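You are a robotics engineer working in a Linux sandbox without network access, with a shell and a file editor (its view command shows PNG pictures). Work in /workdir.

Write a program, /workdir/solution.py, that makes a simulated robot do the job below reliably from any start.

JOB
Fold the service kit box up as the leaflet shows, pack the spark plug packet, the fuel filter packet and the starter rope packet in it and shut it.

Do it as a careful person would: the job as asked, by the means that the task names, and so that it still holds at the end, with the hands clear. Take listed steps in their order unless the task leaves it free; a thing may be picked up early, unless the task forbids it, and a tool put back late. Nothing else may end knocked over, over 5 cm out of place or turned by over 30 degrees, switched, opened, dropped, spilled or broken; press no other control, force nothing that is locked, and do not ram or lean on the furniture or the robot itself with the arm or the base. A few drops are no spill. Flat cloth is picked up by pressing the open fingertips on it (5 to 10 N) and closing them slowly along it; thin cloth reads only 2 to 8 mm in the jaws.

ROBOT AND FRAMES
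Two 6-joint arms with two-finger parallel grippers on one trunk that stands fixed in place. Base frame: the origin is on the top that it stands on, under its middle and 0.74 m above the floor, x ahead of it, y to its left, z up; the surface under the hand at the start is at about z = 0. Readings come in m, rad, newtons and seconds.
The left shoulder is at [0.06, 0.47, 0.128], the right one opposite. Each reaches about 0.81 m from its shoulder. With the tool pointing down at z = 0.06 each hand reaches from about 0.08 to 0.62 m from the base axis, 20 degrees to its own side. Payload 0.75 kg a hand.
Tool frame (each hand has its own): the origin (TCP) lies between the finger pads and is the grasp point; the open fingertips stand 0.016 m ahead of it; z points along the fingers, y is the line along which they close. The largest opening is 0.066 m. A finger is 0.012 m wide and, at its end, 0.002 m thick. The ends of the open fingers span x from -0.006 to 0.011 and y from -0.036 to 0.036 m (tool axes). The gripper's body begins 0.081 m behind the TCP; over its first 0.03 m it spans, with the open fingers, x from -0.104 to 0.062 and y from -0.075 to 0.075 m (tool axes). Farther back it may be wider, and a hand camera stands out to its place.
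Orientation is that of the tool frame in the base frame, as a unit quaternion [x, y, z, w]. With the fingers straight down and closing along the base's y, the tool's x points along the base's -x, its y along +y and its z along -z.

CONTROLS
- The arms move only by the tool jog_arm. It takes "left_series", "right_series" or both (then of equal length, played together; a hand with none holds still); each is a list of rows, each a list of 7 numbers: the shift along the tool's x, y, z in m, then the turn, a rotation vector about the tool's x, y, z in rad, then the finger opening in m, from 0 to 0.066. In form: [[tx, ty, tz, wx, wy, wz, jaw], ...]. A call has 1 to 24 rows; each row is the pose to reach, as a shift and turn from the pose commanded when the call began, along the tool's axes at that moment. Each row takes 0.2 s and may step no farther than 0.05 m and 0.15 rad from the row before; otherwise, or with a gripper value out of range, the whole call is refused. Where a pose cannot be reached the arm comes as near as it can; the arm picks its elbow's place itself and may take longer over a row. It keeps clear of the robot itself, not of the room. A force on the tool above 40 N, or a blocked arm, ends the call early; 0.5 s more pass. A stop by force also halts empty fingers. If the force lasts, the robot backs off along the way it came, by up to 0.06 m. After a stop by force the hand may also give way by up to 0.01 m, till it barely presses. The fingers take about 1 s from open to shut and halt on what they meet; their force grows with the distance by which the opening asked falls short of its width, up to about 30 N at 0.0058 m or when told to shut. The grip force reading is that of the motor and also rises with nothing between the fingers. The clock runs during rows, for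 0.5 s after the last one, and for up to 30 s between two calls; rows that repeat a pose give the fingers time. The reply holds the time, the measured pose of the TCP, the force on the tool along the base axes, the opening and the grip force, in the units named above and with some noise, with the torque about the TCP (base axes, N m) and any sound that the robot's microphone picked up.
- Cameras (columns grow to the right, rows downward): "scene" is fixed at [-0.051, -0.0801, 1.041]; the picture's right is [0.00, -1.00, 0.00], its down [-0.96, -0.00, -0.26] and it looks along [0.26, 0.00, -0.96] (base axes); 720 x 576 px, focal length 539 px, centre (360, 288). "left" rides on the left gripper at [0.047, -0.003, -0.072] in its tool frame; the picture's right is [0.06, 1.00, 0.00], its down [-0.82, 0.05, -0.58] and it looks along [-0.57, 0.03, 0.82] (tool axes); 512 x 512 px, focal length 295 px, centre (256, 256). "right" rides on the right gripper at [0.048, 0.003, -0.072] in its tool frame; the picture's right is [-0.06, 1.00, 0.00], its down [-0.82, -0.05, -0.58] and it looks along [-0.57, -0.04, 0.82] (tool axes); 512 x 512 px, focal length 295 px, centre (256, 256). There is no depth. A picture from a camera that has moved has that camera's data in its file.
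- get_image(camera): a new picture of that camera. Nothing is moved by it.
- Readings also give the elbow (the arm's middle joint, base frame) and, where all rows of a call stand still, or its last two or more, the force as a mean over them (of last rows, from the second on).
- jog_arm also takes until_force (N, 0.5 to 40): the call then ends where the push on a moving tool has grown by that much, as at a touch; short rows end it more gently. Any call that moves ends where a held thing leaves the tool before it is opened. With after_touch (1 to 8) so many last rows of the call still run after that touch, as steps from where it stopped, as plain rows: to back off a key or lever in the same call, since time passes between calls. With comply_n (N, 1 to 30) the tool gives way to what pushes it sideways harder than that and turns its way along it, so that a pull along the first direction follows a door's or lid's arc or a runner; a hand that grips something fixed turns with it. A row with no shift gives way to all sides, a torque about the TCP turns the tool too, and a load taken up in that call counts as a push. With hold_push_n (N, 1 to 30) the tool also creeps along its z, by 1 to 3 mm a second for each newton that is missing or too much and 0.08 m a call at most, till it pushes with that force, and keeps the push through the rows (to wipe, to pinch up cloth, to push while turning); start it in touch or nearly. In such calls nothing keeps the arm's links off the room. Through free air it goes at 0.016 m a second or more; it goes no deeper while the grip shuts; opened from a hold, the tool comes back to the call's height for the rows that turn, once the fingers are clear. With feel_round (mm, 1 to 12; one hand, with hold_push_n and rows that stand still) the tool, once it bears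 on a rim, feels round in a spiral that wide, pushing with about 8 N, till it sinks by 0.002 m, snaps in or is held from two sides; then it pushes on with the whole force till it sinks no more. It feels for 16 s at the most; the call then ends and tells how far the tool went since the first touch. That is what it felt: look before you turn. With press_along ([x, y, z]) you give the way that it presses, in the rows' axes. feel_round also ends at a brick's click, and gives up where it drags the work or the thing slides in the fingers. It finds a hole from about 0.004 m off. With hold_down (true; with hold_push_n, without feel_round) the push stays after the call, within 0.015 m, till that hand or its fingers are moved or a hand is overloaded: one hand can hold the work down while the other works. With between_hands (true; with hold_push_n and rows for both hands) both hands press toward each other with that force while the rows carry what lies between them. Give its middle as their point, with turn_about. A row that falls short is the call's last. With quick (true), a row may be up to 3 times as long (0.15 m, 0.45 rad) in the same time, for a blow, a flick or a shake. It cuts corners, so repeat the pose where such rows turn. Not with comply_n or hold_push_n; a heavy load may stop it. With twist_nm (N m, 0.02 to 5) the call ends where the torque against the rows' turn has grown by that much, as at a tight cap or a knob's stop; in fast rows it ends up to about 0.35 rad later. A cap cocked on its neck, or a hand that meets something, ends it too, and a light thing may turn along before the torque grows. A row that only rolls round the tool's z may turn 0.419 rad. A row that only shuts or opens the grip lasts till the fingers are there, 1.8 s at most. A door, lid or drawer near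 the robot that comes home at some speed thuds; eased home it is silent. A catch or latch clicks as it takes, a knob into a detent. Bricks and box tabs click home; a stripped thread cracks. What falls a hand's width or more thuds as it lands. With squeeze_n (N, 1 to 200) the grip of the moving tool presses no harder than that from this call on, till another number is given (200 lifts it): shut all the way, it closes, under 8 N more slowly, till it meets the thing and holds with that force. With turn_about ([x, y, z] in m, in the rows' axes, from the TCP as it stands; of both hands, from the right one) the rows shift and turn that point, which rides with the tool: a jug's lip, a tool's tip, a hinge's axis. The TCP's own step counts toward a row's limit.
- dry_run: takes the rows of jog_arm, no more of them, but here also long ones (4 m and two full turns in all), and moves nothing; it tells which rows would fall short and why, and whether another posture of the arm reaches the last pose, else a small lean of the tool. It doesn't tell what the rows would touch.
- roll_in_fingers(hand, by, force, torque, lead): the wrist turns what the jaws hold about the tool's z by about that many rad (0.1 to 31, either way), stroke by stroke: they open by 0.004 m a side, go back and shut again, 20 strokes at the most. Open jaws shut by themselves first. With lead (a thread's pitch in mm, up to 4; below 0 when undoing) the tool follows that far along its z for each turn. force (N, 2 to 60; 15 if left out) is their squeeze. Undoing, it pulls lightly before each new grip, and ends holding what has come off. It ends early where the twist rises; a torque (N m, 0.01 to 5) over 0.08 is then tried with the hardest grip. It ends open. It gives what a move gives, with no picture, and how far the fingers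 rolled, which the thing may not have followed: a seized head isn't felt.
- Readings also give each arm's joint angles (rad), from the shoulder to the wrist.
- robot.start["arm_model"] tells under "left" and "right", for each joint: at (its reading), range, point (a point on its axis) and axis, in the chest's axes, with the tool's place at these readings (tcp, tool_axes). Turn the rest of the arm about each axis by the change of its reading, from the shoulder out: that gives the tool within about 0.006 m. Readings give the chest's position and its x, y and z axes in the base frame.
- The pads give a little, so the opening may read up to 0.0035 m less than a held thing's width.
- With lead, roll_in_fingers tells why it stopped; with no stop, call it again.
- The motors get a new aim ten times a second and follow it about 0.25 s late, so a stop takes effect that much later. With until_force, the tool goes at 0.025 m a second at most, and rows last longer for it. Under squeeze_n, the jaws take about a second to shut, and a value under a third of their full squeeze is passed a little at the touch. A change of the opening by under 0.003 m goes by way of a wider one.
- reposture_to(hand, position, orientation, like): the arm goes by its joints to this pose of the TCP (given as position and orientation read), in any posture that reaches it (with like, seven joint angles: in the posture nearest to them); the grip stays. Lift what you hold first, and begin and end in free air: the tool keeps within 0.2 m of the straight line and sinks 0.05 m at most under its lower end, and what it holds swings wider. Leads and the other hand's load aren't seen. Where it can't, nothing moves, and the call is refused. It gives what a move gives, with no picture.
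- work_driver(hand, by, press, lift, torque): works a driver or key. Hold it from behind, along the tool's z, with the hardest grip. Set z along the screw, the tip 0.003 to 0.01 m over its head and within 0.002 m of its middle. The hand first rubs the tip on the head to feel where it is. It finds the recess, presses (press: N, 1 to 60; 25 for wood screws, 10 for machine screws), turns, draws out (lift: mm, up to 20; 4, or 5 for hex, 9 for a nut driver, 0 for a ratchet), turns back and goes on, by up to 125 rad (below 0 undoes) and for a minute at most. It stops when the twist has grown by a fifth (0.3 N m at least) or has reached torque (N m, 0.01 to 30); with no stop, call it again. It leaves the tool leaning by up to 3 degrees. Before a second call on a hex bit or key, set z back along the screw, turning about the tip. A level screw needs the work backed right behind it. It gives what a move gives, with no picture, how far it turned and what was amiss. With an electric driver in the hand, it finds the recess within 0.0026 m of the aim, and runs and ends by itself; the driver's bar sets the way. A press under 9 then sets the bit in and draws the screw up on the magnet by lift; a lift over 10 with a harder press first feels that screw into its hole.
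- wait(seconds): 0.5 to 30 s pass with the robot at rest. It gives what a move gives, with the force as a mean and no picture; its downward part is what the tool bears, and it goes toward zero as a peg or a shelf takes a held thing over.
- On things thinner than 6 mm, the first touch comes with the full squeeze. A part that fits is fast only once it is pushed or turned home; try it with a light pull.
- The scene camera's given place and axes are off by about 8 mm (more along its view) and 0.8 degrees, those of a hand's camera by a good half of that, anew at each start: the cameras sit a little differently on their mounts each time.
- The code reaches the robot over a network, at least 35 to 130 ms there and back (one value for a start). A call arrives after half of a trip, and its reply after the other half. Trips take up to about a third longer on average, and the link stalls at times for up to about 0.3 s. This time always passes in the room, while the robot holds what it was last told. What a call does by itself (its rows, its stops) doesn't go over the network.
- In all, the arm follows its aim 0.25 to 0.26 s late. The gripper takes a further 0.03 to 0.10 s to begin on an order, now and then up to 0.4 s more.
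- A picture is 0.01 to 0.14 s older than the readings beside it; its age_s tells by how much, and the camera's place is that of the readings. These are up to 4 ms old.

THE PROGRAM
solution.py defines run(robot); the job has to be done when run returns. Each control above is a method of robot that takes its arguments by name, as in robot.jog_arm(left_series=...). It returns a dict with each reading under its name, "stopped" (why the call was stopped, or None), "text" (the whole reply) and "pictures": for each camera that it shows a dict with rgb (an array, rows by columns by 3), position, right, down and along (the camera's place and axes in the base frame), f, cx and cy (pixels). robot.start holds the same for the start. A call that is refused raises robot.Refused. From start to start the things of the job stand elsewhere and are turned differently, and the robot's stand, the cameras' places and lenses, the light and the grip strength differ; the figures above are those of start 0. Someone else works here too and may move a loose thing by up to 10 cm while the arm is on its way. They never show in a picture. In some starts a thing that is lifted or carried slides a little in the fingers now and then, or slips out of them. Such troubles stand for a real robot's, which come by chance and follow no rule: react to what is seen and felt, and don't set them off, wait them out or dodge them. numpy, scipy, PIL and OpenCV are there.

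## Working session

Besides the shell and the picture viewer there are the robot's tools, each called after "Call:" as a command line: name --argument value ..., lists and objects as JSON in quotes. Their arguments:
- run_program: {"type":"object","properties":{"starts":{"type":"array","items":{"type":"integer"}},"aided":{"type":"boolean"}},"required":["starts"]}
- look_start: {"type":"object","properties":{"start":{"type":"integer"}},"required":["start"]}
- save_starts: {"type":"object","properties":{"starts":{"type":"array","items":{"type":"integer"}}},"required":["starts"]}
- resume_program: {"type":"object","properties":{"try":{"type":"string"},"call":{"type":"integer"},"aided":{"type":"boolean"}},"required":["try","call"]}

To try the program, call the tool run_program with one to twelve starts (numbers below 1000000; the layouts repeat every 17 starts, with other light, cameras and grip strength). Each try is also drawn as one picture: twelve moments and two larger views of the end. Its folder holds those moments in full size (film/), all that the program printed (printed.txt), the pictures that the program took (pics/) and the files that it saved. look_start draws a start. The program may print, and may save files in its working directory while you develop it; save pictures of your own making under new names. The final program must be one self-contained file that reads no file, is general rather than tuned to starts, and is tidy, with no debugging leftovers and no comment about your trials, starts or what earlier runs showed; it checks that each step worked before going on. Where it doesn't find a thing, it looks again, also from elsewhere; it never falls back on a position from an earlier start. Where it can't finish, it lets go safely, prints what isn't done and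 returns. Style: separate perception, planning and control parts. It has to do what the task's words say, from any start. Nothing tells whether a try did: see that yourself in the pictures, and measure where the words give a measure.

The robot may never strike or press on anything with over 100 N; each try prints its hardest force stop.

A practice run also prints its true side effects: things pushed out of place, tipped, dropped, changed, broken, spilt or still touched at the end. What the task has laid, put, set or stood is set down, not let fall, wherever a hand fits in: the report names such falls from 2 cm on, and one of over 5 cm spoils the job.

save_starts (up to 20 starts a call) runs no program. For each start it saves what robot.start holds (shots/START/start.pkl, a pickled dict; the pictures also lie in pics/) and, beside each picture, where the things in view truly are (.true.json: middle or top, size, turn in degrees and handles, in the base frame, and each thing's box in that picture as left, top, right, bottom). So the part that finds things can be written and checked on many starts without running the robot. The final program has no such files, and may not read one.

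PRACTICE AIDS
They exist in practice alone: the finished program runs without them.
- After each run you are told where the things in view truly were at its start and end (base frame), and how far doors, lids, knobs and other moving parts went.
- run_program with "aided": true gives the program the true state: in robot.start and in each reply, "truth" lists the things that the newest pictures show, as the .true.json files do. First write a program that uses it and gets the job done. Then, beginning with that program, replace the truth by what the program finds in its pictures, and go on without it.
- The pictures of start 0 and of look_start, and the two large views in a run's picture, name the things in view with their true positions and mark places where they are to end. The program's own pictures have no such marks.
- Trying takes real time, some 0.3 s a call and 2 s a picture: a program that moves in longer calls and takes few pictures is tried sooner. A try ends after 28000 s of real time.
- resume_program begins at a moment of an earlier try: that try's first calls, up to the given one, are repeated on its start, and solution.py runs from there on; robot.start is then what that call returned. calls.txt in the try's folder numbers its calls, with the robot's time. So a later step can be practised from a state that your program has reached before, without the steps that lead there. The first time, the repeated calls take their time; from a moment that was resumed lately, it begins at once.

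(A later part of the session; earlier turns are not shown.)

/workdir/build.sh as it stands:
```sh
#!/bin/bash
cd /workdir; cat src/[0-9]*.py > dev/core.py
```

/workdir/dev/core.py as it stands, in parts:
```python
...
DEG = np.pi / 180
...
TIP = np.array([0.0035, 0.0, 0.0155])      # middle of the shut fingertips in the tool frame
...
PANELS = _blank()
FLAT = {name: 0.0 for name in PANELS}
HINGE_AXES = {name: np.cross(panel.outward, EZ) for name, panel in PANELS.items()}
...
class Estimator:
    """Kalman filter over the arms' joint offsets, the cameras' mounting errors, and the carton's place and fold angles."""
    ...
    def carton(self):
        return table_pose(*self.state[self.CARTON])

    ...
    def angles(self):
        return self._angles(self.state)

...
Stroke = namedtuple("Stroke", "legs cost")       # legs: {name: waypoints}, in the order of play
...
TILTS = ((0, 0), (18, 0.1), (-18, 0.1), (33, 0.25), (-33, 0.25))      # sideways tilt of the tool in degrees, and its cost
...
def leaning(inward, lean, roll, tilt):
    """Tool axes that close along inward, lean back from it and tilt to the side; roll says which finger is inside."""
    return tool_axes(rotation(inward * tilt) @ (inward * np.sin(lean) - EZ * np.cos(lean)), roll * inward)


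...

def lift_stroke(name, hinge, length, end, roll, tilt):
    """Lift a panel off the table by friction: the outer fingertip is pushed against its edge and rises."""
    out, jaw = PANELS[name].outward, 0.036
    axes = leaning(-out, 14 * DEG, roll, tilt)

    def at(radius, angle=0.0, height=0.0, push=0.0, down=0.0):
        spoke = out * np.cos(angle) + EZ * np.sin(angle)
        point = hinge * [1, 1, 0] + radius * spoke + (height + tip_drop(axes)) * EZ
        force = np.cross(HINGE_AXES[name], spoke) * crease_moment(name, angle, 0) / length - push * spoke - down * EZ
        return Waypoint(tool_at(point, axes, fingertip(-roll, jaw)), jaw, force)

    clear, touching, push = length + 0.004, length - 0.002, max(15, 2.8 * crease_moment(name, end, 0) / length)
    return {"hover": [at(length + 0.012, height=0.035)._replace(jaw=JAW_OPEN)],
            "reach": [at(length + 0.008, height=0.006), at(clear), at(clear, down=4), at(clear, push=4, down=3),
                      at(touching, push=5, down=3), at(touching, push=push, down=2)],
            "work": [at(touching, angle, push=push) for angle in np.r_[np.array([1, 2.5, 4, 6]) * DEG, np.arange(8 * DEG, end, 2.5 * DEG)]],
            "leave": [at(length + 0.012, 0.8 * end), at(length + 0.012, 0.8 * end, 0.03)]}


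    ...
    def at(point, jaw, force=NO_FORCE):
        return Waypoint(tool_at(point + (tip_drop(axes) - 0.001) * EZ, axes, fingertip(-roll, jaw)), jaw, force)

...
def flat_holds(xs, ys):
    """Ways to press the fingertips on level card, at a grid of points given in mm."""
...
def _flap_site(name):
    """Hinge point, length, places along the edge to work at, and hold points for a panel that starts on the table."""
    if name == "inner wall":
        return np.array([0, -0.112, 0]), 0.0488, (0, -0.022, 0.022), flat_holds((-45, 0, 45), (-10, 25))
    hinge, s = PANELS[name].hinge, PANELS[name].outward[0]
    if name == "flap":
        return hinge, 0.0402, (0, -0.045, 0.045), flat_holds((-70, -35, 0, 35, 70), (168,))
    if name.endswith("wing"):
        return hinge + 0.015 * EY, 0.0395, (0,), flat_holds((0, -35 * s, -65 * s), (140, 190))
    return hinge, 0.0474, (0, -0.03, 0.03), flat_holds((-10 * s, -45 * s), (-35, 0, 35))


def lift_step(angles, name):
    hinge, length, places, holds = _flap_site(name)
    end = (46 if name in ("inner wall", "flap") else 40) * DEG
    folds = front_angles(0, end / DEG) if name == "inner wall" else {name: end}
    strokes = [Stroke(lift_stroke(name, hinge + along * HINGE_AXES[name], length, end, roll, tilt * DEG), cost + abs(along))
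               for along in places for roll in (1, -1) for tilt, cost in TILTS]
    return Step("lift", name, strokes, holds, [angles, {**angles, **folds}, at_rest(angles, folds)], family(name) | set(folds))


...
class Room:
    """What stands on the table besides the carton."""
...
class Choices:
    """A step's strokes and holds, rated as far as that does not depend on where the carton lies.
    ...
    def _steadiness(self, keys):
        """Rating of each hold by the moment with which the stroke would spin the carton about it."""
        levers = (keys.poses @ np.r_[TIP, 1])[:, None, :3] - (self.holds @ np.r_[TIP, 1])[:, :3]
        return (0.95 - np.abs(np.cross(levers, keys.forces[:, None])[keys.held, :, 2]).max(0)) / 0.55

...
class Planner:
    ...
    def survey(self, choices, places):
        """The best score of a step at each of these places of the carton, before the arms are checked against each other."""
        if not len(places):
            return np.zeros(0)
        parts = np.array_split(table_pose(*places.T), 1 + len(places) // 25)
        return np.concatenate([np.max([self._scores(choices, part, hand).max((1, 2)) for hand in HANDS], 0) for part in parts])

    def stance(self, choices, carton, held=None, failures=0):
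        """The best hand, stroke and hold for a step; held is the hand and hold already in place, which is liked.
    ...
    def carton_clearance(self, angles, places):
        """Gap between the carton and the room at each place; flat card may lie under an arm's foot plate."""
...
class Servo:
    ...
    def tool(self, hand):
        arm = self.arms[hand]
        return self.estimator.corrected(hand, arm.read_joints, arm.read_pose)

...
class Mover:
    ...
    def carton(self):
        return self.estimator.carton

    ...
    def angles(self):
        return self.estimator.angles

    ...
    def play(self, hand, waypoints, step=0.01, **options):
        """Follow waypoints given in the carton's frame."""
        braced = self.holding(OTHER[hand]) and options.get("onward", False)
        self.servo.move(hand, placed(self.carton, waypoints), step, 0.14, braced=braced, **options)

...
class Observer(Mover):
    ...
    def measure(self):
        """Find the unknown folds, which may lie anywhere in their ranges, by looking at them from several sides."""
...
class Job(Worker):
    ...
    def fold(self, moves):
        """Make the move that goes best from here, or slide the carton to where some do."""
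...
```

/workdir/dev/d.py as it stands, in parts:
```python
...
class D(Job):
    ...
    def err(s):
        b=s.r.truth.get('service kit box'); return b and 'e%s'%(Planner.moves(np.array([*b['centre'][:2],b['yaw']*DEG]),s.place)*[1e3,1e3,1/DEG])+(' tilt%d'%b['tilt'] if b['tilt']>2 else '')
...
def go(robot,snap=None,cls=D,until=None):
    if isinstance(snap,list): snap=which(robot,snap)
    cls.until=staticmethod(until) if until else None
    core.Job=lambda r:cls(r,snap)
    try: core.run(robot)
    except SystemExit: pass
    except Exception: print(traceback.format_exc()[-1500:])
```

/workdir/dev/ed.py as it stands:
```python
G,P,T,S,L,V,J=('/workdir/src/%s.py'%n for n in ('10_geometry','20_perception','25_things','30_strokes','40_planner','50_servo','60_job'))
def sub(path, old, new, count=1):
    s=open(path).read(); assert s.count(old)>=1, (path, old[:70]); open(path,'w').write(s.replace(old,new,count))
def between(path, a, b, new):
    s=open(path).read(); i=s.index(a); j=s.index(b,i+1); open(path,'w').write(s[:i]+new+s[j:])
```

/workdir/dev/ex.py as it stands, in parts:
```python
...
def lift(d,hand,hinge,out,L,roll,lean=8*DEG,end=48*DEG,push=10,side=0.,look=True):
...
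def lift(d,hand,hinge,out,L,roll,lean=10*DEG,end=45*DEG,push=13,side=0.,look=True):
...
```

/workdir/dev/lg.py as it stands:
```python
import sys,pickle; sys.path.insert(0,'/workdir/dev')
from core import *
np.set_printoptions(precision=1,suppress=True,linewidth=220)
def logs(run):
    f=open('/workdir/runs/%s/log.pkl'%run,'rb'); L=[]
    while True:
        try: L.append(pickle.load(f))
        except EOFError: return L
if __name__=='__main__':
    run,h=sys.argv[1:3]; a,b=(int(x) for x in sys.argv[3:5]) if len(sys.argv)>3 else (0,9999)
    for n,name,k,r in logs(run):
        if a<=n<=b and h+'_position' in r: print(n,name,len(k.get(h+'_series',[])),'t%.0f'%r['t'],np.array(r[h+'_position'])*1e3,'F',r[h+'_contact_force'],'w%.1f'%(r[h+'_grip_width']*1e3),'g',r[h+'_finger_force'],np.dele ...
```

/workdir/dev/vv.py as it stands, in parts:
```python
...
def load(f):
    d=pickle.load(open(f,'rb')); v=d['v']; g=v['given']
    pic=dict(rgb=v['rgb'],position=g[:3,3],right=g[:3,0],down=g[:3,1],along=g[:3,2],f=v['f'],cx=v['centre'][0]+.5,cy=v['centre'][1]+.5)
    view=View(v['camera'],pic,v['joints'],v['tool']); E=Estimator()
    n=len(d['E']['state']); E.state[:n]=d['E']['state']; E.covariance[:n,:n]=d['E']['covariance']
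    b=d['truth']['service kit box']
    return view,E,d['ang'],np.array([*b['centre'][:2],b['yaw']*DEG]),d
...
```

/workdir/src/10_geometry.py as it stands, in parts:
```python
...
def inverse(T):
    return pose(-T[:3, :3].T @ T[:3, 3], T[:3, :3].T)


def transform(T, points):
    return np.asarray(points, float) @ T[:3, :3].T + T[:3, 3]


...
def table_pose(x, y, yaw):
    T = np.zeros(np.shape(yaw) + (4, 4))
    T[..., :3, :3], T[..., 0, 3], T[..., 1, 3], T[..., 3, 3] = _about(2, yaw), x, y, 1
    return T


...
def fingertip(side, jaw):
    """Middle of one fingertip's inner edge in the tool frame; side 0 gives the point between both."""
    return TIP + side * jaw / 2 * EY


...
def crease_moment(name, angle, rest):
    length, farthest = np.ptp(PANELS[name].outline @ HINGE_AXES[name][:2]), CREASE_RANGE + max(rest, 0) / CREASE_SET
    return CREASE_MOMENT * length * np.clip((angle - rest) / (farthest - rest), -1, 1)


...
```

```bash
cd /workdir
python - <<'EOF'
import sys; sys.path.insert(0,'dev')
from ed import *
sub(S,"max(15, 2.8 * crease_moment(name, end, 0) / length)","max(12, 1.8 * crease_moment(name, end, 0) / length)")
sub(S,"at(touching, push=5, down=3), at(touching, push=push, down=2)],","at(touching, push=7, down=3), *[at(touching, push=8, down=17)] * 3, at(touching, push=push, down=8),\n                      at(touching, push=push, down=2)],")
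EOF
./build.sh; cat > solution.py <<'EOF'
import sys; sys.path.insert(0,'/workdir/dev')
from d import *
def run(robot): go(robot,[('065_start6',415),('070_start6',99)],until=lambda s:(s.r.n<400 and s.angles['right side']>5*DEG) or s.angles['flap']>5*DEG or s.tries[lift_step,'flap']>=3)
EOF
```

```text
(no output)
```

Call:
resume_program --try "065_start6" --call 415 --aided true

```text
start 6: the program ran to its end; ended at 1031 s after 37 calls; force stops 0; side effects: kit box lid is still touched; picture: runs/072_start6/film.png
truly, at the start (base frame, m): service kit box middle [0.194, -0.173, 0.002], turned 145.0 degrees; spark plug packet middle [0.295, 0.129, 0.01], turned -70.0 degrees; service kit box inside top [0.193, -0.174, 0.003], turned 145.0 degrees; fuel filter packet middle [0.094, 0.074, 0.01], turned -139.0 degrees; starter rope packet middle [0.344, 0.038, 0.009], turned -102.0 degrees; service kit box left front ear middle [0.343, -0.171, 0.002], turned to -0.0 degrees (shut 90.0, open 0.0); service kit box left side middle [0.292, -0.242, 0.002], turned to 0.0 degrees (shut 90.0, open 0.0); service kit box front wall middle [0.243, -0.103, 0.002], turned to -0.0 degrees (shut 90.0, open 0.0); service kit box wall top middle [0.259, -0.081, 0.002], turned to -0.0 degrees (shut 90.0, open 0.0); service kit box inner wall middle [0.274, -0.06, 0.002], turned to -0.0 degrees (shut 90.0, open 0.0); service kit box left back ear middle [0.243, -0.311, 0.002], turned to 0.0 degrees (shut 90.0, open 0.0); service kit box back wall middle [0.145, -0.242, 0.002], turned to -0.0 degrees (shut 90.0, open 0.0); box leaflet middle [0.571, -0.111, 0.133], turned -82.0 degrees; service kit box right front ear middle [0.146, -0.032, 0.002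], turned to -0.0 degrees (shut 90.0, open 0.0); service kit box right side middle [0.096, -0.103, 0.002], turned to 0.0 degrees (shut 90.0, open 0.0); service kit box left lid wing middle [0.186, -0.373, 0.002], turned to 0.0 degrees (shut 90.0, open 0.0)
truly, at the end (base frame, m): service kit box middle [0.226, 0.039, 0.002], turned -171.0 degrees; spark plug packet middle [0.319, 0.526, 0.01], turned -119.0 degrees; service kit box inside top [0.227, 0.037, 0.003], turned -171.0 degrees; fuel filter packet middle [0.409, 0.444, 0.01], turned 179.0 degrees; starter rope packet middle [0.321, 0.441, 0.009], turned 180.0 degrees; service kit box lid middle [0.252, -0.124, 0.001], turned to 0.1 degrees (shut 90.0, open 0.0); service kit box left lid wing middle [0.343, -0.113, 0.019], turned to 90.6 degrees (shut 90.0, open 0.0); service kit box lid flap middle [0.264, -0.199, 0.002], turned to 0.3 degrees (shut 90.0, open 0.0); service kit box back wall middle [0.24, -0.045, 0.002], turned to -0.1 degrees (shut 90.0, open 0.0); service kit box left back ear middle [0.305, -0.01, 0.025], turned to 85.3 degrees (shut 90.0, open 0.0); service kit box right lid wing middle [0.162, -0.141, 0.019], turned to 90.9 degrees (shut 90.0, open 0.0); service kit box left side middle [0.322, 0.054, 0.025], turned to 89.0 degrees (shut 90.0, open 0.0); service kit box right side middle [0.131, 0.024, 0.025], turned to 89.0 degrees (shut 90.0, open 0.0); service kit box inner wall middle [0.218, 0.093, 0.026], turned to 92.1 degrees (shut 90.0, open 0.0); service kit box wall top middle [0.217, 0.097, 0.049], turned to 87.0 degrees (shut 90.0, open 0.0); service kit box left front ear middle [0.284, 0.107, 0.026], turned to 89.6 degrees (shut 90.0, open 0.0)
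truly, parts that move: service kit box left front ear turns from 90 (shut) to 0 (open) degrees: -0 at the start, -0 to 89.6 on the way, 89.6 at the end; service kit box left side turns from 90 (shut) to 0 (open) degrees: 0 at the start, 0 to 89 on the way, 89 at the end; service kit box front wall turns from 90 (shut) to 0 (open) degrees: -0 at the start, -0 to 89.4 on the way, 89.4 at the end; service kit box wall top turns from 90 (shut) to 0 (open) degrees: -0 at the start, -0 to 87.1 on the way, 87 at the end; service kit box inner wall turns from 90 (shut) to 0 (open) degrees: -0 at the start, -0 to 92.1 on the way, 92.1 at the end; service kit box left back ear turns from 90 (shut) to 0 (open) degrees: 0 at the start, 0 to 85.4 on the way, 85.3 at the end; service kit box back wall turns from 90 (shut) to 0 (open) degrees: -0 at the start, -0.1 to -0 on the way, -0.1 at the end; service kit box right front ear turns from 90 (shut) to 0 (open) degrees: -0 at the start, -0 to -0 on the way, -0 at the end
432 t983 c3 LIFT flap @424 r 0.54/0.15 (2) -> FW89 WT89 IW91 LS89 LFE83(~90) LBE86 LW89 RS89 RFE84(~90) RBE84 RW92 e[ 1. -1. -1.]
442 t1007 c5 LIFT flap @434 r 0.63/0.15 (2) ->  e[-0. -1. -1.]
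452 t1031 c7 LIFT flap @444 r 0.58/0.29 (2) ->  e[ 1. -2. -0.]
```

```bash
cd /workdir
python - <<'EOF'
import sys; sys.path.insert(0,'dev')
from ed import *
sub(S,'''    strokes = [Stroke(lift_stroke(name, hinge + along * HINGE_AXES[name], length, end, roll, tilt * DEG), cost + abs(along))
               for along in places for roll in (1, -1) for tilt, cost in TILTS]''','''    strokes = [Stroke(lift_stroke(name, hinge + along * HINGE_AXES[name], length, end, lean * DEG, roll), abs(along) + (lean - 14) / 100)
               for along in places for roll in (1, -1) for lean in (14, 24)]''')
sub(S,"def lift_stroke(name, hinge, length, end, roll, tilt):","def lift_stroke(name, hinge, length, end, lean, roll):")
sub(S,"axes = leaning(-out, 14 * DEG, roll, tilt)","axes = leaning(-out, lean, roll, 0)")
sub(S,"max(12, 1.8 * crease_moment(name, end, 0) / length)","max(13, 2.0 * crease_moment(name, end, 0) / length)")
EOF
./build.sh; cat > dev/tl.py <<'EOF'
from d import *
import time
st=pickle.load(open('/workdir/runs/065_start6/snap415.pkl','rb'))
E=Estimator(); E.__dict__.update(st['E']); R=Room(); R.__dict__.update(st['room']); Pn=Planner(R,E)
A=E.angles
for name,ang in (('flap',A),('left wing',{**A,'left wing':0}),('left side',FLAT),('inner wall',{**A,'front wall':0,'wall top':0,'inner wall':0,'left wing':0,'right wing':0})):
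    t=time.time(); ch=Choices(lift_step(ang,name)); gaps=Pn.carton_clearance(ang,Pn.places); pl=Pn.places[gaps>.008]; pl=pl[np.random.default_rng(0).permutation(len(pl))[:500]]
    sc=Pn.survey(ch,pl); best=np.argsort(-sc)[:12]
    print(name,len(ch.holds),'pair max',ch.pair_ratings.max(1).round(2).tolist(),'share',(sc>.4).mean(),(sc>.7).mean(),[round(Pn.stance(ch,table_pose(*pl[k])).score,2) for k in best],'%.0fs'%(time.time()-t))
EOF
cd dev; python tl.py
```

```text
flap 220 pair max [0.58, 0.78, 0.58, 0.78, 0.47, 0.69, 0.46, 0.69, 0.46, 0.69, 0.47, 0.69] share 0.126 0.0 [np.float64(0.41), np.float64(0.41), np.float64(0.41), np.float64(0.41), np.float64(0.41), np.float64(0.41), np.float64(0.41), np.float64(0.41), np.float64(0.41), np.float64(0.41), np.float64(0.41), np.float64(0.41)] 4s
left wing 347 pair max [1.58, 1.6, 1.58, 1.6] share 0.424 0.306 [np.float64(1.0), np.float64(1.0), np.float64(1.0), np.float64(1.0), np.float64(1.0), np.float64(1.0), np.float64(1.0), np.float64(1.0), np.float64(1.0), np.float64(1.0), np.float64(1.0), np.float64(1.0)] 4s
left side 495 pair max [1.73, 1.73, 1.73, 1.73, 1.7, 1.72, 1.72, 1.72, 1.72, 1.72, 1.7, 1.72] share 0.506 0.354 [np.float64(0.97), np.float64(0.97), np.float64(0.99), np.float64(1.0), np.float64(1.0), np.float64(1.0), np.float64(1.0), np.float64(1.0), np.float64(1.0), np.float64(1.0), np.float64(0.99), np.float64(0.98)] 5s
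inner wall 223 pair max [1.73, 1.73, 1.73, 1.73, 1.24, 1.24, 1.24, 1.24, 1.24, 1.24, 1.24, 1.24] share 0.538 0.398 [np.float64(1.0), np.float64(1.0), np.float64(1.0), np.float64(1.0), np.float64(1.0), np.float64(1.0), np.float64(1.0), np.float64(1.0), np.float64(1.0), np.float64(1.0), np.float64(1.0), np.float64(1.0)] 4s
```

```bash
cd /workdir/dev; cat > tl2.py <<'EOF'
from d import *
import time
st=pickle.load(open('/workdir/runs/065_start6/snap415.pkl','rb'))
E=Estimator(); E.__dict__.update(st['E']); R=Room(); R.__dict__.update(st['room']); Pn=Planner(R,E)
A=E.angles; np.set_printoptions(precision=2)
for ys in ((168,),(150,),(140,)):
    step=lift_step(A,'flap')._replace(holds=flat_holds((-70,-35,0,35,70),ys))
    ch=Choices(step); gaps=Pn.carton_clearance(A,Pn.places); pl=Pn.places[gaps>.008]; pl=pl[np.random.default_rng(0).permutation(len(pl))[:500]]
    sc=Pn.survey(ch,pl); best=np.argsort(-sc)[:4]
    print(ys,ch.stroke_ratings,(sc>.4).mean(),(sc>.6).mean(),[round(float(Pn.stance(ch,table_pose(*pl[k])).score),2) for k in best])
    tot=np.minimum(ch.pair_ratings,ch.hold_ratings)-ch.hold_costs-ch.stroke_costs[:,None]
    for idx in np.argsort(-tot,axis=None)[:4]:
        i,j=np.unravel_index(idx,tot.shape); print('  ',i,transform(ch.holds[j],TIP)*1e3,ch.holds[j][:3,2],'pair %.2f hold %.2f steady %.2f'%(ch.pair_ratings[i,j],ch.hold_ratings[j],ch._steadiness(ch.keys[i])[j]))
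EOF
python tl2.py
```

```text
(168,) [7.8  6.86 7.8  6.86 5.52 6.1  5.52 6.1  5.45 6.04 5.45 6.04] 0.126 0.0 [0.41, 0.41, 0.41, 0.41]
   1 [  0.   169.58   4.23] [ 0.    0.62 -0.79] pair 0.61 hold 1.20 steady 1.73
   3 [  0.   169.58   4.23] [ 0.    0.62 -0.79] pair 0.61 hold 1.20 steady 1.73
   3 [  0.   169.58   4.23] [ 0.    0.62 -0.79] pair 0.61 hold 1.22 steady 1.73
   1 [  0.   169.58   4.23] [ 0.    0.62 -0.79] pair 0.61 hold 1.22 steady 1.73
(150,) [7.8  6.86 7.8  6.86 5.52 6.1  5.52 6.1  5.45 6.04 5.45 6.04] 0.468 0.36 [0.81, 0.81, 0.81, 0.81]
   1 [  0.   151.58   4.23] [ 0.    0.62 -0.79] pair 1.50 hold 1.57 steady 1.73
   1 [  0.   151.58   4.23] [ 0.    0.62 -0.79] pair 1.50 hold 1.67 steady 1.73
   3 [  0.   151.58   4.23] [ 0.    0.62 -0.79] pair 1.50 hold 1.57 steady 1.73
   3 [  0.   151.58   4.23] [ 0.    0.62 -0.79] pair 1.50 hold 1.67 steady 1.73
(140,) [7.8  6.86 7.8  6.86 5.52 6.1  5.52 6.1  5.45 6.04 5.45 6.04] 0.508 0.38 [0.91, 0.91, 0.91, 0.91]
   3 [  0.   141.58   4.23] [ 0.    0.62 -0.79] pair 1.73 hold 1.73 steady 1.73
   1 [  0.   141.58   4.23] [ 0.    0.62 -0.79] pair 1.73 hold 1.73 steady 1.73
   1 [  0.   141.58   4.23] [ 0.    0.62 -0.79] pair 1.73 hold 1.59 steady 1.73
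   3 [  0.   141.58   4.23] [ 0.    0.62 -0.79] pair 1.73 hold 1.59 steady 1.73
```

```bash
cd /workdir && python - <<'EOF'
import sys; sys.path.insert(0,'dev')
from ed import *
sub(S,"flat_holds((-70, -35, 0, 35, 70), (168,))","flat_holds((-35, 0, 35), (152, 165))")
EOF
./build.sh; cat > solution.py <<'EOF'
import sys; sys.path.insert(0,'/workdir/dev')
from d import *
def run(robot): go(robot,[('065_start6',415)],until=lambda s:s.tries[shut_step,'lid']>=2 or s.tries[lift_step,'flap']>=4)
EOF
```

```text
(no output)
```

Call:
resume_program --try "065_start6" --call 415 --aided true

```text
start 6: the program ran to its end; ended at 1099 s after 69 calls; force stops 0; side effects: kit box lid is still touched; picture: runs/073_start6/film.png
truly, at the start (base frame, m): service kit box middle [0.194, -0.173, 0.002], turned 145.0 degrees; spark plug packet middle [0.295, 0.129, 0.01], turned -70.0 degrees; service kit box inside top [0.193, -0.174, 0.003], turned 145.0 degrees; fuel filter packet middle [0.094, 0.074, 0.01], turned -139.0 degrees; starter rope packet middle [0.344, 0.038, 0.009], turned -102.0 degrees; service kit box left front ear middle [0.343, -0.171, 0.002], turned to -0.0 degrees (shut 90.0, open 0.0); service kit box left side middle [0.292, -0.242, 0.002], turned to 0.0 degrees (shut 90.0, open 0.0); service kit box front wall middle [0.243, -0.103, 0.002], turned to -0.0 degrees (shut 90.0, open 0.0); service kit box wall top middle [0.259, -0.081, 0.002], turned to -0.0 degrees (shut 90.0, open 0.0); service kit box inner wall middle [0.274, -0.06, 0.002], turned to -0.0 degrees (shut 90.0, open 0.0); service kit box left back ear middle [0.243, -0.311, 0.002], turned to 0.0 degrees (shut 90.0, open 0.0); service kit box back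 wall middle [0.145, -0.242, 0.002], turned to -0.0 degrees (shut 90.0, open 0.0); box leaflet middle [0.571, -0.111, 0.133], turned -82.0 degrees; service kit box right front ear middle [0.146, -0.032, 0.002], turned to -0.0 degrees (shut 90.0, open 0.0); service kit box right side middle [0.096, -0.103, 0.002], turned to 0.0 degrees (shut 90.0, open 0.0); service kit box left lid wing middle [0.186, -0.373, 0.002], turned to 0.0 degrees (shut 90.0, open 0.0)
truly, at the end (base frame, m): service kit box middle [0.22, 0.036, 0.002], turned -169.0 degrees; spark plug packet middle [0.319, 0.526, 0.01], turned -119.0 degrees; service kit box inside top [0.22, 0.034, 0.003], turned -169.0 degrees; fuel filter packet middle [0.409, 0.444, 0.01], turned 179.0 degrees; starter rope packet middle [0.321, 0.441, 0.009], turned 180.0 degrees; service kit box lid middle [0.251, -0.127, 0.001], turned to 0.1 degrees (shut 90.0, open 0.0); service kit box right lid wing middle [0.16, -0.147, 0.019], turned to 87.7 degrees (shut 90.0, open 0.0); service kit box back wall middle [0.236, -0.048, 0.002], turned to -0.1 degrees (shut 90.0, open 0.0); service kit box right back ear middle [0.162, -0.037, 0.025], turned to 83.8 degrees (shut 90.0, open 0.0); service kit box lid flap middle [0.264, -0.201, 0.002], turned to 0.6 degrees (shut 90.0, open 0.0); service kit box left lid wing middle [0.341, -0.112, 0.019], turned to 90.5 degrees (shut 90.0, open 0.0); service kit box left back ear middle [0.3, -0.011, 0.025], turned to 85.3 degrees (shut 90.0, open 0.0); service kit box right side middle [0.125, 0.018, 0.025], turned to 89.0 degrees (shut 90.0, open 0.0); service kit box left side middle [0.315, 0.054, 0.025], turned to 89.0 degrees (shut 90.0, open 0.0); service kit box inner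 wall middle [0.21, 0.09, 0.026], turned to 92.1 degrees (shut 90.0, open 0.0); service kit box wall top middle [0.209, 0.093, 0.049], turned to 87.0 degrees (shut 90.0, open 0.0)
truly, parts that move: service kit box left front ear turns from 90 (shut) to 0 (open) degrees: -0 at the start, -0 to -0 on the way, -0 at the end; service kit box left side turns from 90 (shut) to 0 (open) degrees: 0 at the start, 0 to 89 on the way, 89 at the end; service kit box front wall turns from 90 (shut) to 0 (open) degrees: -0 at the start, -0 to 89.4 on the way, 89.4 at the end; service kit box wall top turns from 90 (shut) to 0 (open) degrees: -0 at the start, -0 to 87.1 on the way, 87 at the end; service kit box inner wall turns from 90 (shut) to 0 (open) degrees: -0 at the start, -0 to 92.1 on the way, 92.1 at the end; service kit box left back ear turns from 90 (shut) to 0 (open) degrees: 0 at the start, 0 to 85.4 on the way, 85.3 at the end; service kit box back wall turns from 90 (shut) to 0 (open) degrees: -0 at the start, -0.1 to -0 on the way, -0.1 at the end; service kit box right front ear turns from 90 (shut) to 0 (open) degrees: -0 at the start, -0 to 89.6 on the way, 89.6 at the end
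432 t985 c3 LIFT flap @424 r 0.70/0.15 (2) -> FW89 WT89 IW91 LS89 LFE83(~90) LBE85 LW90 RS89 RFE84(~90) RBE84 RW91 e[ 0. -1. -0.]
449 t1019 c5 LIFT flap @441 r 0.79/0.10 (2) ->  e[ 1. -0. -1.]
466 t1054 c7 LIFT flap @458 r 0.82/0.15 (2) ->  e[ 0. -1.  0.]
484 t1098 c10 LIFT flap @476 r 0.76/0.00 (2) ->  e[ 1. -1. -1.]
```

```bash
cd /workdir/dev; python an.py 073_start6 416 490 | grep " | \|r4 \|r5 \|l3 " | cut -c1-190; ls ../runs/073_start6/*.jpg | tr '\n' ' '
```

```text
422 l3 [-35. 153.   3.] F[  2. -14. -18.] box[ 3. -0.  1.]    
425 r4 [-44. 236.  21.][-44. 269.   6.] F[ 2.  0. -6.] box[ 3. -0.  0.]    
426 l16 [-35. 152.   3.] F[ -1.  25. -21.] | r16 [-45. 225.  17.][-45. 260.   1.] F[-17. -29.  -9.] box[ 3. -1.  0.]    
427 l20 [-34. 155.   3.] F[ -0.  13. -18.] | r20 [-40. 200.  46.][-40. 233.  30.] F[ 1. -1.  8.] box[3. 1. 0.]    
428 l7 [-34. 155.   3.] F[  3. -15. -21.] | r7 [-48. 223.  85.][-47. 256.  70.] F[-0.  1.  9.] box[3. 1. 0.]    
439 l3 [ -2. 151.   4.] F[  2. -12. -18.] box[ 1. -2.  0.]    
442 r4 [  0. 236.  21.][  0. 269.   6.] F[ 2. -0. -6.] box[ 1. -1.  0.]    
443 l15 [ -1. 152.   3.] F[  0.  16. -23.] | r15 [ -0. 224.  17.][  1. 260.   1.] F[-18. -31. -11.] box[ 1. -2.  0.]    
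444 l20 [ -0. 156.   4.] F[  1.   6. -18.] | r20 [  3. 202.  46.][  3. 235.  31.] F[ 0.  0. 11.] box[2. 2. 0.]    
445 l6 [ -0. 156.   4.] F[  2.  -4. -19.] | r6 [ -3. 225.  85.][ -2. 258.  69.] F[0. 0. 9.] box[2. 2. 0.]    
456 l3 [-36. 152.   3.] F[  3. -22. -20.] box[ 2. -1.  1.]    
459 r4 [-44. 236.  20.][-43. 269.   5.] F[ 3. -0. -6.] box[ 2. -1.  0.]    
460 l15 [-36. 151.   3.] F[ -1.  27. -22.] | r15 [-44. 225.  17.][-43. 260.   1.] F[-18. -27. -13.] box[ 2. -1.  0.]    
461 l20 [-34. 156.   4.] F[  3.   5. -18.] | r20 [-40. 200.  46.][-40. 232.  31.] F[-1.  0.  9.] box[ 2.  3. -1.]    
462 l7 [-34. 155.   3.] F[  2.   4. -20.] | r7 [-48. 223.  85.][-48. 255.  70.] F[0. 2. 9.] box[ 2.  1. -1.]    
473 l3 [ 32. 153.   7.] F[ -0. -21. -18.] box[ 1. -1. -0.]  RW88  
477 r4 [  1. 270.   5.][  1. 235.  14.] F[ 2.  0. -6.] box[ 1. -1. -0.]    
478 l16 [ 31. 153.   7.] F[  1.  18. -22.] | r16 [ -5. 257.   4.][ -4. 219.  14.] F[ -4. -21.   6.] box[ 5. -4.  3.]  flap4  
479 l20 [ 32. 156.   7.] F[  1.   5. -20.] | r20 [  1. 233.  32.][  2. 198.  42.] F[ 0. -2.  9.] box[ 7. -1.  3.]  flap0  
480 l6 [ 32. 156.   7.] F[  1. -23. -22.] | r6 [ -3. 256.  68.][ -3. 221.  78.] F[ 1.  1. 10.] box[ 7. -1.  3.]    
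../runs/073_start6/c419_left.jpg ../runs/073_start6/c424_right.jpg ../runs/073_start6/c430_right.jpg ../runs/073_start6/c432_right.jpg ../runs/073_start6/c436_left.jpg ../runs/073_start6/c441_right.jpg ../runs/073_start6/c447_right.jpg ../runs/073_start6/c449_right.jpg ../runs/073_start6/c453_left.jpg ../runs/073_start6/c458_right.jpg ../runs/073_start6/c464_right.jpg ../runs/073_start6/c466_right.jpg ../runs/073_start6/c470_left.jpg ../runs/073_start6/c476_right.jpg ../runs/073_start6/c482_right.jpg ../runs/073_start6/c484_right.jpg 
```

```bash
cd /workdir
python - <<'EOF'
import sys; sys.path.insert(0,'dev')
from ed import *
sub(S,"at(touching, push=7, down=3), *[at(touching, push=8, down=17)] * 3, at(touching, push=push, down=8),\n                      at(touching, push=push, down=2)],","at(touching, push=5, down=4), at(touching, push=push, down=3)],")
sub(S,"out, jaw = PANELS[name].outward, 0.036\n","out, jaw = PANELS[name].outward, min(0.0055 / np.sin(lean), 0.062)\n")
sub(S,"abs(along) + (lean - 14) / 100)","abs(along) + (lean - 5) / 100)")
sub(S,"for lean in (14, 24)]","for lean in (5,)]")
sub(S,"flat_holds((-35, 0, 35), (152, 165))","flat_holds((-45, 0, 45), (135, 150))")
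EOF
./build.sh; cat > dev/x1.py <<'EOF'
from d import *
def tipinfo(s,hand,out):
    L=inverse(s.carton)@s.servo.tool(hand); w=s.servo.arms[hand].jaw
    tips=sorted([transform(L,fingertip(k,w))*1e3 for k in (1,-1)],key=lambda p:-p@out)
    return tips, -s.carton[:3,:3].T@s.servo.arms[hand].force, np.arcsin(-L[:3,2]@out)/DEG
class X(D):
    def perform(s,step,st): s.panel=step.panel; D.perform(s,step,st)
    def _lift(s,hand,legs):
        out=PANELS[s.panel].outward
        def rep(tag):
            tips,F,lean=tipinfo(s,hand,out); t=tips[0]; T=s.r.truth; a=T[s.panel]['now']
            print('   ',tag,'r%.1f z%.1f (%.1f) lean%.1f'%(t@out,t[2],tips[1][2],lean),'F%.0f,%.0f'%(F@out,F[2]),'a%.1f'%a,'rel%.1f'%(t[2]-40*np.sin(a*DEG)),s.err()); return a
        s.play(hand, legs["hover"] + legs["reach"][:1])
        s.play(hand, legs["reach"][1:], 0.003, onward=True); rep('push')
        w=legs['work']
        for i in range(0,len(w),2):
            s.play(hand, w[i:i+2], onward=True)
            if rep('w%d'%i)<2 and i>3: break
        s.play(hand, legs["leave"], onward=True)
EOF
cat > solution.py <<'EOF'
import sys; sys.path.insert(0,'/workdir/dev')
from x1 import *
def run(robot): go(robot,[('065_start6',415)],X,until=lambda s:s.angles['flap']>5*DEG or s.tries[lift_step,'flap']>=3)
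EOF
cd dev; python tl.py | head -1
```

```text
flap 303 pair max [0.46, 0.46, 0.47, 0.47, 0.47, 0.47] share 0.0 0.0 [np.float64(0.36), np.float64(0.36), np.float64(0.36), np.float64(0.36), np.float64(0.36), np.float64(0.36), np.float64(0.36), np.float64(0.36), np.float64(0.36), np.float64(0.36), np.float64(0.36), np.float64(0.36)] 3s
```

```bash
cd /workdir && cat >> dev/x1.py <<'EOF'
import inspect
SRC=inspect.getsource(core.lift_stroke); SRC2=inspect.getsource(core.lift_step)
def variant(lean,push):
    exec(SRC.replace("max(13, 2.0 * crease_moment(name, end, 0) / length)",str(push)),core.__dict__)
    old=core.lift_stroke; core.lift_stroke=lambda name,hinge,length,end,l,roll: old(name,hinge,length,end,lean*DEG,roll)
class Y(X):
    plan=[]
    def work(s):
        for name,lean,push in s.plan:
            if s.angles[name]>1.5*DEG: continue
            variant(lean,push); print('==',name,lean,push)
            try:
                for k in range(3):
                    s.fold([(lift_step,name)])
                    if s.unknown: s.measure(); break
            except Trouble as t: print(t); s.unknown and s.measure()
    def clear_away(s): pass
EOF
cat > solution.py <<'EOF'
import sys; sys.path.insert(0,'/workdir/dev')
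from x1 import *
Y.plan=[('left wing',14,7),('left wing',5,7),('left wing',5,10),('right wing',5,7),('right wing',9,7),('right wing',5,10)]
def run(robot): go(robot,[('065_start6',351)],Y)
EOF
```

```text
(no output)
```

Call:
resume_program --try "065_start6" --call 351 --aided true

```text
start 6: the program ran to its end; ended at 934 s after 73 calls; force stops 0; side effects: kit box lid is still touched; picture: runs/074_start6/film.png
truly, at the start (base frame, m): service kit box middle [0.194, -0.173, 0.002], turned 145.0 degrees; spark plug packet middle [0.295, 0.129, 0.01], turned -70.0 degrees; service kit box inside top [0.193, -0.174, 0.003], turned 145.0 degrees; fuel filter packet middle [0.094, 0.074, 0.01], turned -139.0 degrees; starter rope packet middle [0.344, 0.038, 0.009], turned -102.0 degrees; service kit box left front ear middle [0.343, -0.171, 0.002], turned to -0.0 degrees (shut 90.0, open 0.0); service kit box left side middle [0.292, -0.242, 0.002], turned to 0.0 degrees (shut 90.0, open 0.0); service kit box front wall middle [0.243, -0.103, 0.002], turned to -0.0 degrees (shut 90.0, open 0.0); service kit box wall top middle [0.259, -0.081, 0.002], turned to -0.0 degrees (shut 90.0, open 0.0); service kit box inner wall middle [0.274, -0.06, 0.002], turned to -0.0 degrees (shut 90.0, open 0.0); service kit box left back ear middle [0.243, -0.311, 0.002], turned to 0.0 degrees (shut 90.0, open 0.0); service kit box back wall middle [0.145, -0.242, 0.002], turned to -0.0 degrees (shut 90.0, open 0.0); box leaflet middle [0.571, -0.111, 0.133], turned -82.0 degrees; service kit box right front ear middle [0.146, -0.032, 0.002], turned to -0.0 degrees (shut 90.0, open 0.0); service kit box right side middle [0.096, -0.103,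 0.002], turned to 0.0 degrees (shut 90.0, open 0.0); service kit box left lid wing middle [0.186, -0.373, 0.002], turned to 0.0 degrees (shut 90.0, open 0.0)
truly, at the end (base frame, m): service kit box middle [0.232, 0.037, 0.002], turned -172.0 degrees; spark plug packet middle [0.319, 0.526, 0.01], turned -119.0 degrees; service kit box inside top [0.232, 0.035, 0.003], turned -172.0 degrees; fuel filter packet middle [0.409, 0.444, 0.01], turned 179.0 degrees; starter rope packet middle [0.321, 0.441, 0.009], turned 180.0 degrees; service kit box lid middle [0.256, -0.126, 0.001], turned to 0.2 degrees (shut 90.0, open 0.0); service kit box back wall middle [0.244, -0.047, 0.002], turned to -0.1 degrees (shut 90.0, open 0.0); service kit box left lid wing middle [0.364, -0.113, 0.003], turned to 3.7 degrees (shut 90.0, open 0.0); service kit box left back ear middle [0.31, -0.012, 0.025], turned to 85.4 degrees (shut 90.0, open 0.0); service kit box lid flap middle [0.267, -0.201, 0.002], turned to 0.2 degrees (shut 90.0, open 0.0); service kit box right back ear middle [0.171, -0.034, 0.025], turned to 83.9 degrees (shut 90.0, open 0.0); service kit box right lid wing middle [0.149, -0.145, 0.005], turned to 12.6 degrees (shut 90.0, open 0.0); service kit box left side middle [0.327, 0.051, 0.025], turned to 89.0 degrees (shut 90.0, open 0.0); service kit box right side middle [0.136, 0.023, 0.025], turned to 89.0 degrees (shut 90.0, open 0.0); service kit box inner wall middle [0.224, 0.091, 0.026], turned to 92.0 degrees (shut 90.0, open 0.0); service kit box wall top middle [0.223, 0.095, 0.049], turned to 87.1 degrees (shut 90.0, open 0.0)
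truly, parts that move: service kit box left front ear turns from 90 (shut) to 0 (open) degrees: -0 at the start, -0 to 98.5 on the way, 89.6 at the end; service kit box left side turns from 90 (shut) to 0 (open) degrees: 0 at the start, 0 to 90.5 on the way, 89 at the end; service kit box front wall turns from 90 (shut) to 0 (open) degrees: -0 at the start, -0 to 91.1 on the way, 89.4 at the end; service kit box wall top turns from 90 (shut) to 0 (open) degrees: -0 at the start, -0 to 97.5 on the way, 87.1 at the end; service kit box inner wall turns from 90 (shut) to 0 (open) degrees: -0 at the start, -0 to 110.6 on the way, 92 at the end; service kit box left back ear turns from 90 (shut) to 0 (open) degrees: 0 at the start, 0 to 85.6 on the way, 85.4 at the end; service kit box back wall turns from 90 (shut) to 0 (open) degrees: -0 at the start, -0.1 to 2.7 on the way, -0.1 at the end; service kit box right front ear turns from 90 (shut) to 0 (open) degrees: -0 at the start, -0 to 100.6 on the way, 89.6 at the end
== left wing 14 7
    push r130.7 z0.5 (6.4) lean13.8 F-24,-6 a0.1 rel0.4 e[ 1. -1. -0.]
    w0 r129.6 z3.0 (9.1) lean14.3 F-17,7 a4.0 rel0.2 e[ 1. -1. -0.]
    w2 r129.2 z5.1 (11.1) lean14.3 F-9,9 a6.4 rel0.6 e[ 1. -1. -0.]
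    w4 r128.9 z8.5 (14.4) lean14.2 F-14,8 a11.7 rel0.4 e[ 1. -1. -0.]
    w6 r120.2 z12.7 (18.9) lean15.4 F-9,6 a0.0 rel12.7 e[ 1. -1. -0.]
372 t848 c3 LIFT LW @361 r 0.94/0.00 (2) -> FW89 WT85 IW95(92) LS89 LFE84(~90) LBE86 RS86(89) RFE85(90) RBE84 e[ 1. -2. -1.]
== left wing 5 7
    push r130.8 z0.2 (5.8) lean5.0 F-15,-7 a0.0 rel0.2 e[ 1. -1.  0.]
    w0 r129.5 z2.0 (7.9) lean5.4 F-10,9 a2.6 rel0.2 e[ 0. -1.  0.]
    w2 r129.4 z3.7 (9.8) lean5.5 F-8,8 a5.2 rel0.1 e[ 0. -1.  0.]
    w4 r128.8 z7.2 (13.3) lean5.5 F-9,9 a9.9 rel0.3 e[ 0. -2.  0.]
    w6 r128.0 z10.6 (16.7) lean5.5 F-13,10 a15.4 rel-0.0 e[ 0. -2.  0.]
    w8 r127.1 z13.6 (19.7) lean5.5 F-16,7 a19.9 rel0.0 e[ 0. -2.  0.]
    w10 r111.2 z12.4 (20.4) lean7.5 F-12,5 a3.7 rel9.8 e[ 0. -2.  0.]
    w12 r109.4 z13.4 (21.4) lean7.5 F-13,4 a3.7 rel10.8 e[ 0. -2.  0.]
    w14 r107.4 z15.9 (23.9) lean7.5 F-13,3 a3.7 rel13.3 e[ 0. -2.  0.]
    w16 r106.0 z16.8 (24.8) lean7.5 F-13,4 a3.7 rel14.2 e[ 0. -3.  0.]
398 t891 c5 LIFT LW @382 r 1.08/0.00 (2) -> LW4 e[ 1. -2. -1.]
== right wing 5 7
    push r131.2 z1.1 (6.3) lean4.8 F-16,-12 a0.3 rel0.8 e[ 2. -1. -1.]
    w0 r131.0 z1.9 (7.1) lean4.8 F-12,11 a1.4 rel0.9 e[ 2. -1. -1.]
    w2 r131.1 z3.0 (8.3) lean4.8 F-10,8 a3.3 rel0.7 e[ 2. -1. -1.]
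    w4 r130.5 z5.6 (10.9) lean4.8 F-12,11 a7.2 rel0.5 e[ 2. -1. -1.]
    w6 r130.4 z8.7 (14.1) lean4.8 F-14,11 a11.9 rel0.5 e[ 1. -1.  0.]
    w8 r129.4 z12.4 (17.7) lean4.8 F-13,10 a17.2 rel0.5 e[ 1. -1.  0.]
    w10 r127.8 z16.4 (21.8) lean4.9 F-13,10 a23.6 rel0.4 e[ 1. -2.  0.]
    w12 r126.7 z18.7 (24.1) lean4.9 F-14,7 a27.4 rel0.3 e[ 1. -2.  0.]
    w14 r124.5 z22.7 (28.3) lean5.0 F-13,5 a33.6 rel0.6 e[ 1. -2.  0.]
    w16 r123.7 z24.0 (29.6) lean5.1 F-14,4 a35.4 rel0.8 e[ 1. -2.  0.]
424 t934 c7 LIFT RW @408 r 0.87/0.00 (2) -> RW12 e[ 1. -0.  0.]
Not done: folding the box up, packing the starter rope packet, packing the fuel filter packet, packing the spark plug packet, shutting the box.
```

```bash
cd /workdir; cut -c1-150 $(ls -d runs/* | tail -1)/printed.txt
```

```text
== left wing 14 7
    push r130.7 z0.5 (6.4) lean13.8 F-24,-6 a0.1 rel0.4 e[ 1. -1. -0.]
    w0 r129.6 z3.0 (9.1) lean14.3 F-17,7 a4.0 rel0.2 e[ 1. -1. -0.]
    w2 r129.2 z5.1 (11.1) lean14.3 F-9,9 a6.4 rel0.6 e[ 1. -1. -0.]
    w4 r128.9 z8.5 (14.4) lean14.2 F-14,8 a11.7 rel0.4 e[ 1. -1. -0.]
    w6 r120.2 z12.7 (18.9) lean15.4 F-9,6 a0.0 rel12.7 e[ 1. -1. -0.]
372 t848 c3 LIFT LW @361 r 0.94/0.00 (2) -> FW89 WT85 IW95(92) LS89 LFE84(~90) LBE86 RS86(89) RFE85(90) RBE84 e[ 1. -2. -1.]
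== left wing 5 7
    push r130.8 z0.2 (5.8) lean5.0 F-15,-7 a0.0 rel0.2 e[ 1. -1.  0.]
    w0 r129.5 z2.0 (7.9) lean5.4 F-10,9 a2.6 rel0.2 e[ 0. -1.  0.]
    w2 r129.4 z3.7 (9.8) lean5.5 F-8,8 a5.2 rel0.1 e[ 0. -1.  0.]
    w4 r128.8 z7.2 (13.3) lean5.5 F-9,9 a9.9 rel0.3 e[ 0. -2.  0.]
    w6 r128.0 z10.6 (16.7) lean5.5 F-13,10 a15.4 rel-0.0 e[ 0. -2.  0.]
    w8 r127.1 z13.6 (19.7) lean5.5 F-16,7 a19.9 rel0.0 e[ 0. -2.  0.]
    w10 r111.2 z12.4 (20.4) lean7.5 F-12,5 a3.7 rel9.8 e[ 0. -2.  0.]
    w12 r109.4 z13.4 (21.4) lean7.5 F-13,4 a3.7 rel10.8 e[ 0. -2.  0.]
    w14 r107.4 z15.9 (23.9) lean7.5 F-13,3 a3.7 rel13.3 e[ 0. -2.  0.]
    w16 r106.0 z16.8 (24.8) lean7.5 F-13,4 a3.7 rel14.2 e[ 0. -3.  0.]
398 t891 c5 LIFT LW @382 r 1.08/0.00 (2) -> LW4 e[ 1. -2. -1.]
== right wing 5 7
    push r131.2 z1.1 (6.3) lean4.8 F-16,-12 a0.3 rel0.8 e[ 2. -1. -1.]
    w0 r131.0 z1.9 (7.1) lean4.8 F-12,11 a1.4 rel0.9 e[ 2. -1. -1.]
    w2 r131.1 z3.0 (8.3) lean4.8 F-10,8 a3.3 rel0.7 e[ 2. -1. -1.]
    w4 r130.5 z5.6 (10.9) lean4.8 F-12,11 a7.2 rel0.5 e[ 2. -1. -1.]
    w6 r130.4 z8.7 (14.1) lean4.8 F-14,11 a11.9 rel0.5 e[ 1. -1.  0.]
    w8 r129.4 z12.4 (17.7) lean4.8 F-13,10 a17.2 rel0.5 e[ 1. -1.  0.]
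    w10 r127.8 z16.4 (21.8) lean4.9 F-13,10 a23.6 rel0.4 e[ 1. -2.  0.]
    w12 r126.7 z18.7 (24.1) lean4.9 F-14,7 a27.4 rel0.3 e[ 1. -2.  0.]
    w14 r124.5 z22.7 (28.3) lean5.0 F-13,5 a33.6 rel0.6 e[ 1. -2.  0.]
    w16 r123.7 z24.0 (29.6) lean5.1 F-14,4 a35.4 rel0.8 e[ 1. -2.  0.]
424 t934 c7 LIFT RW @408 r 0.87/0.00 (2) -> RW12 e[ 1. -0.  0.]
Not done: folding the box up, packing the starter rope packet, packing the fuel filter packet, packing the spark plug packet, shutting the box.
```

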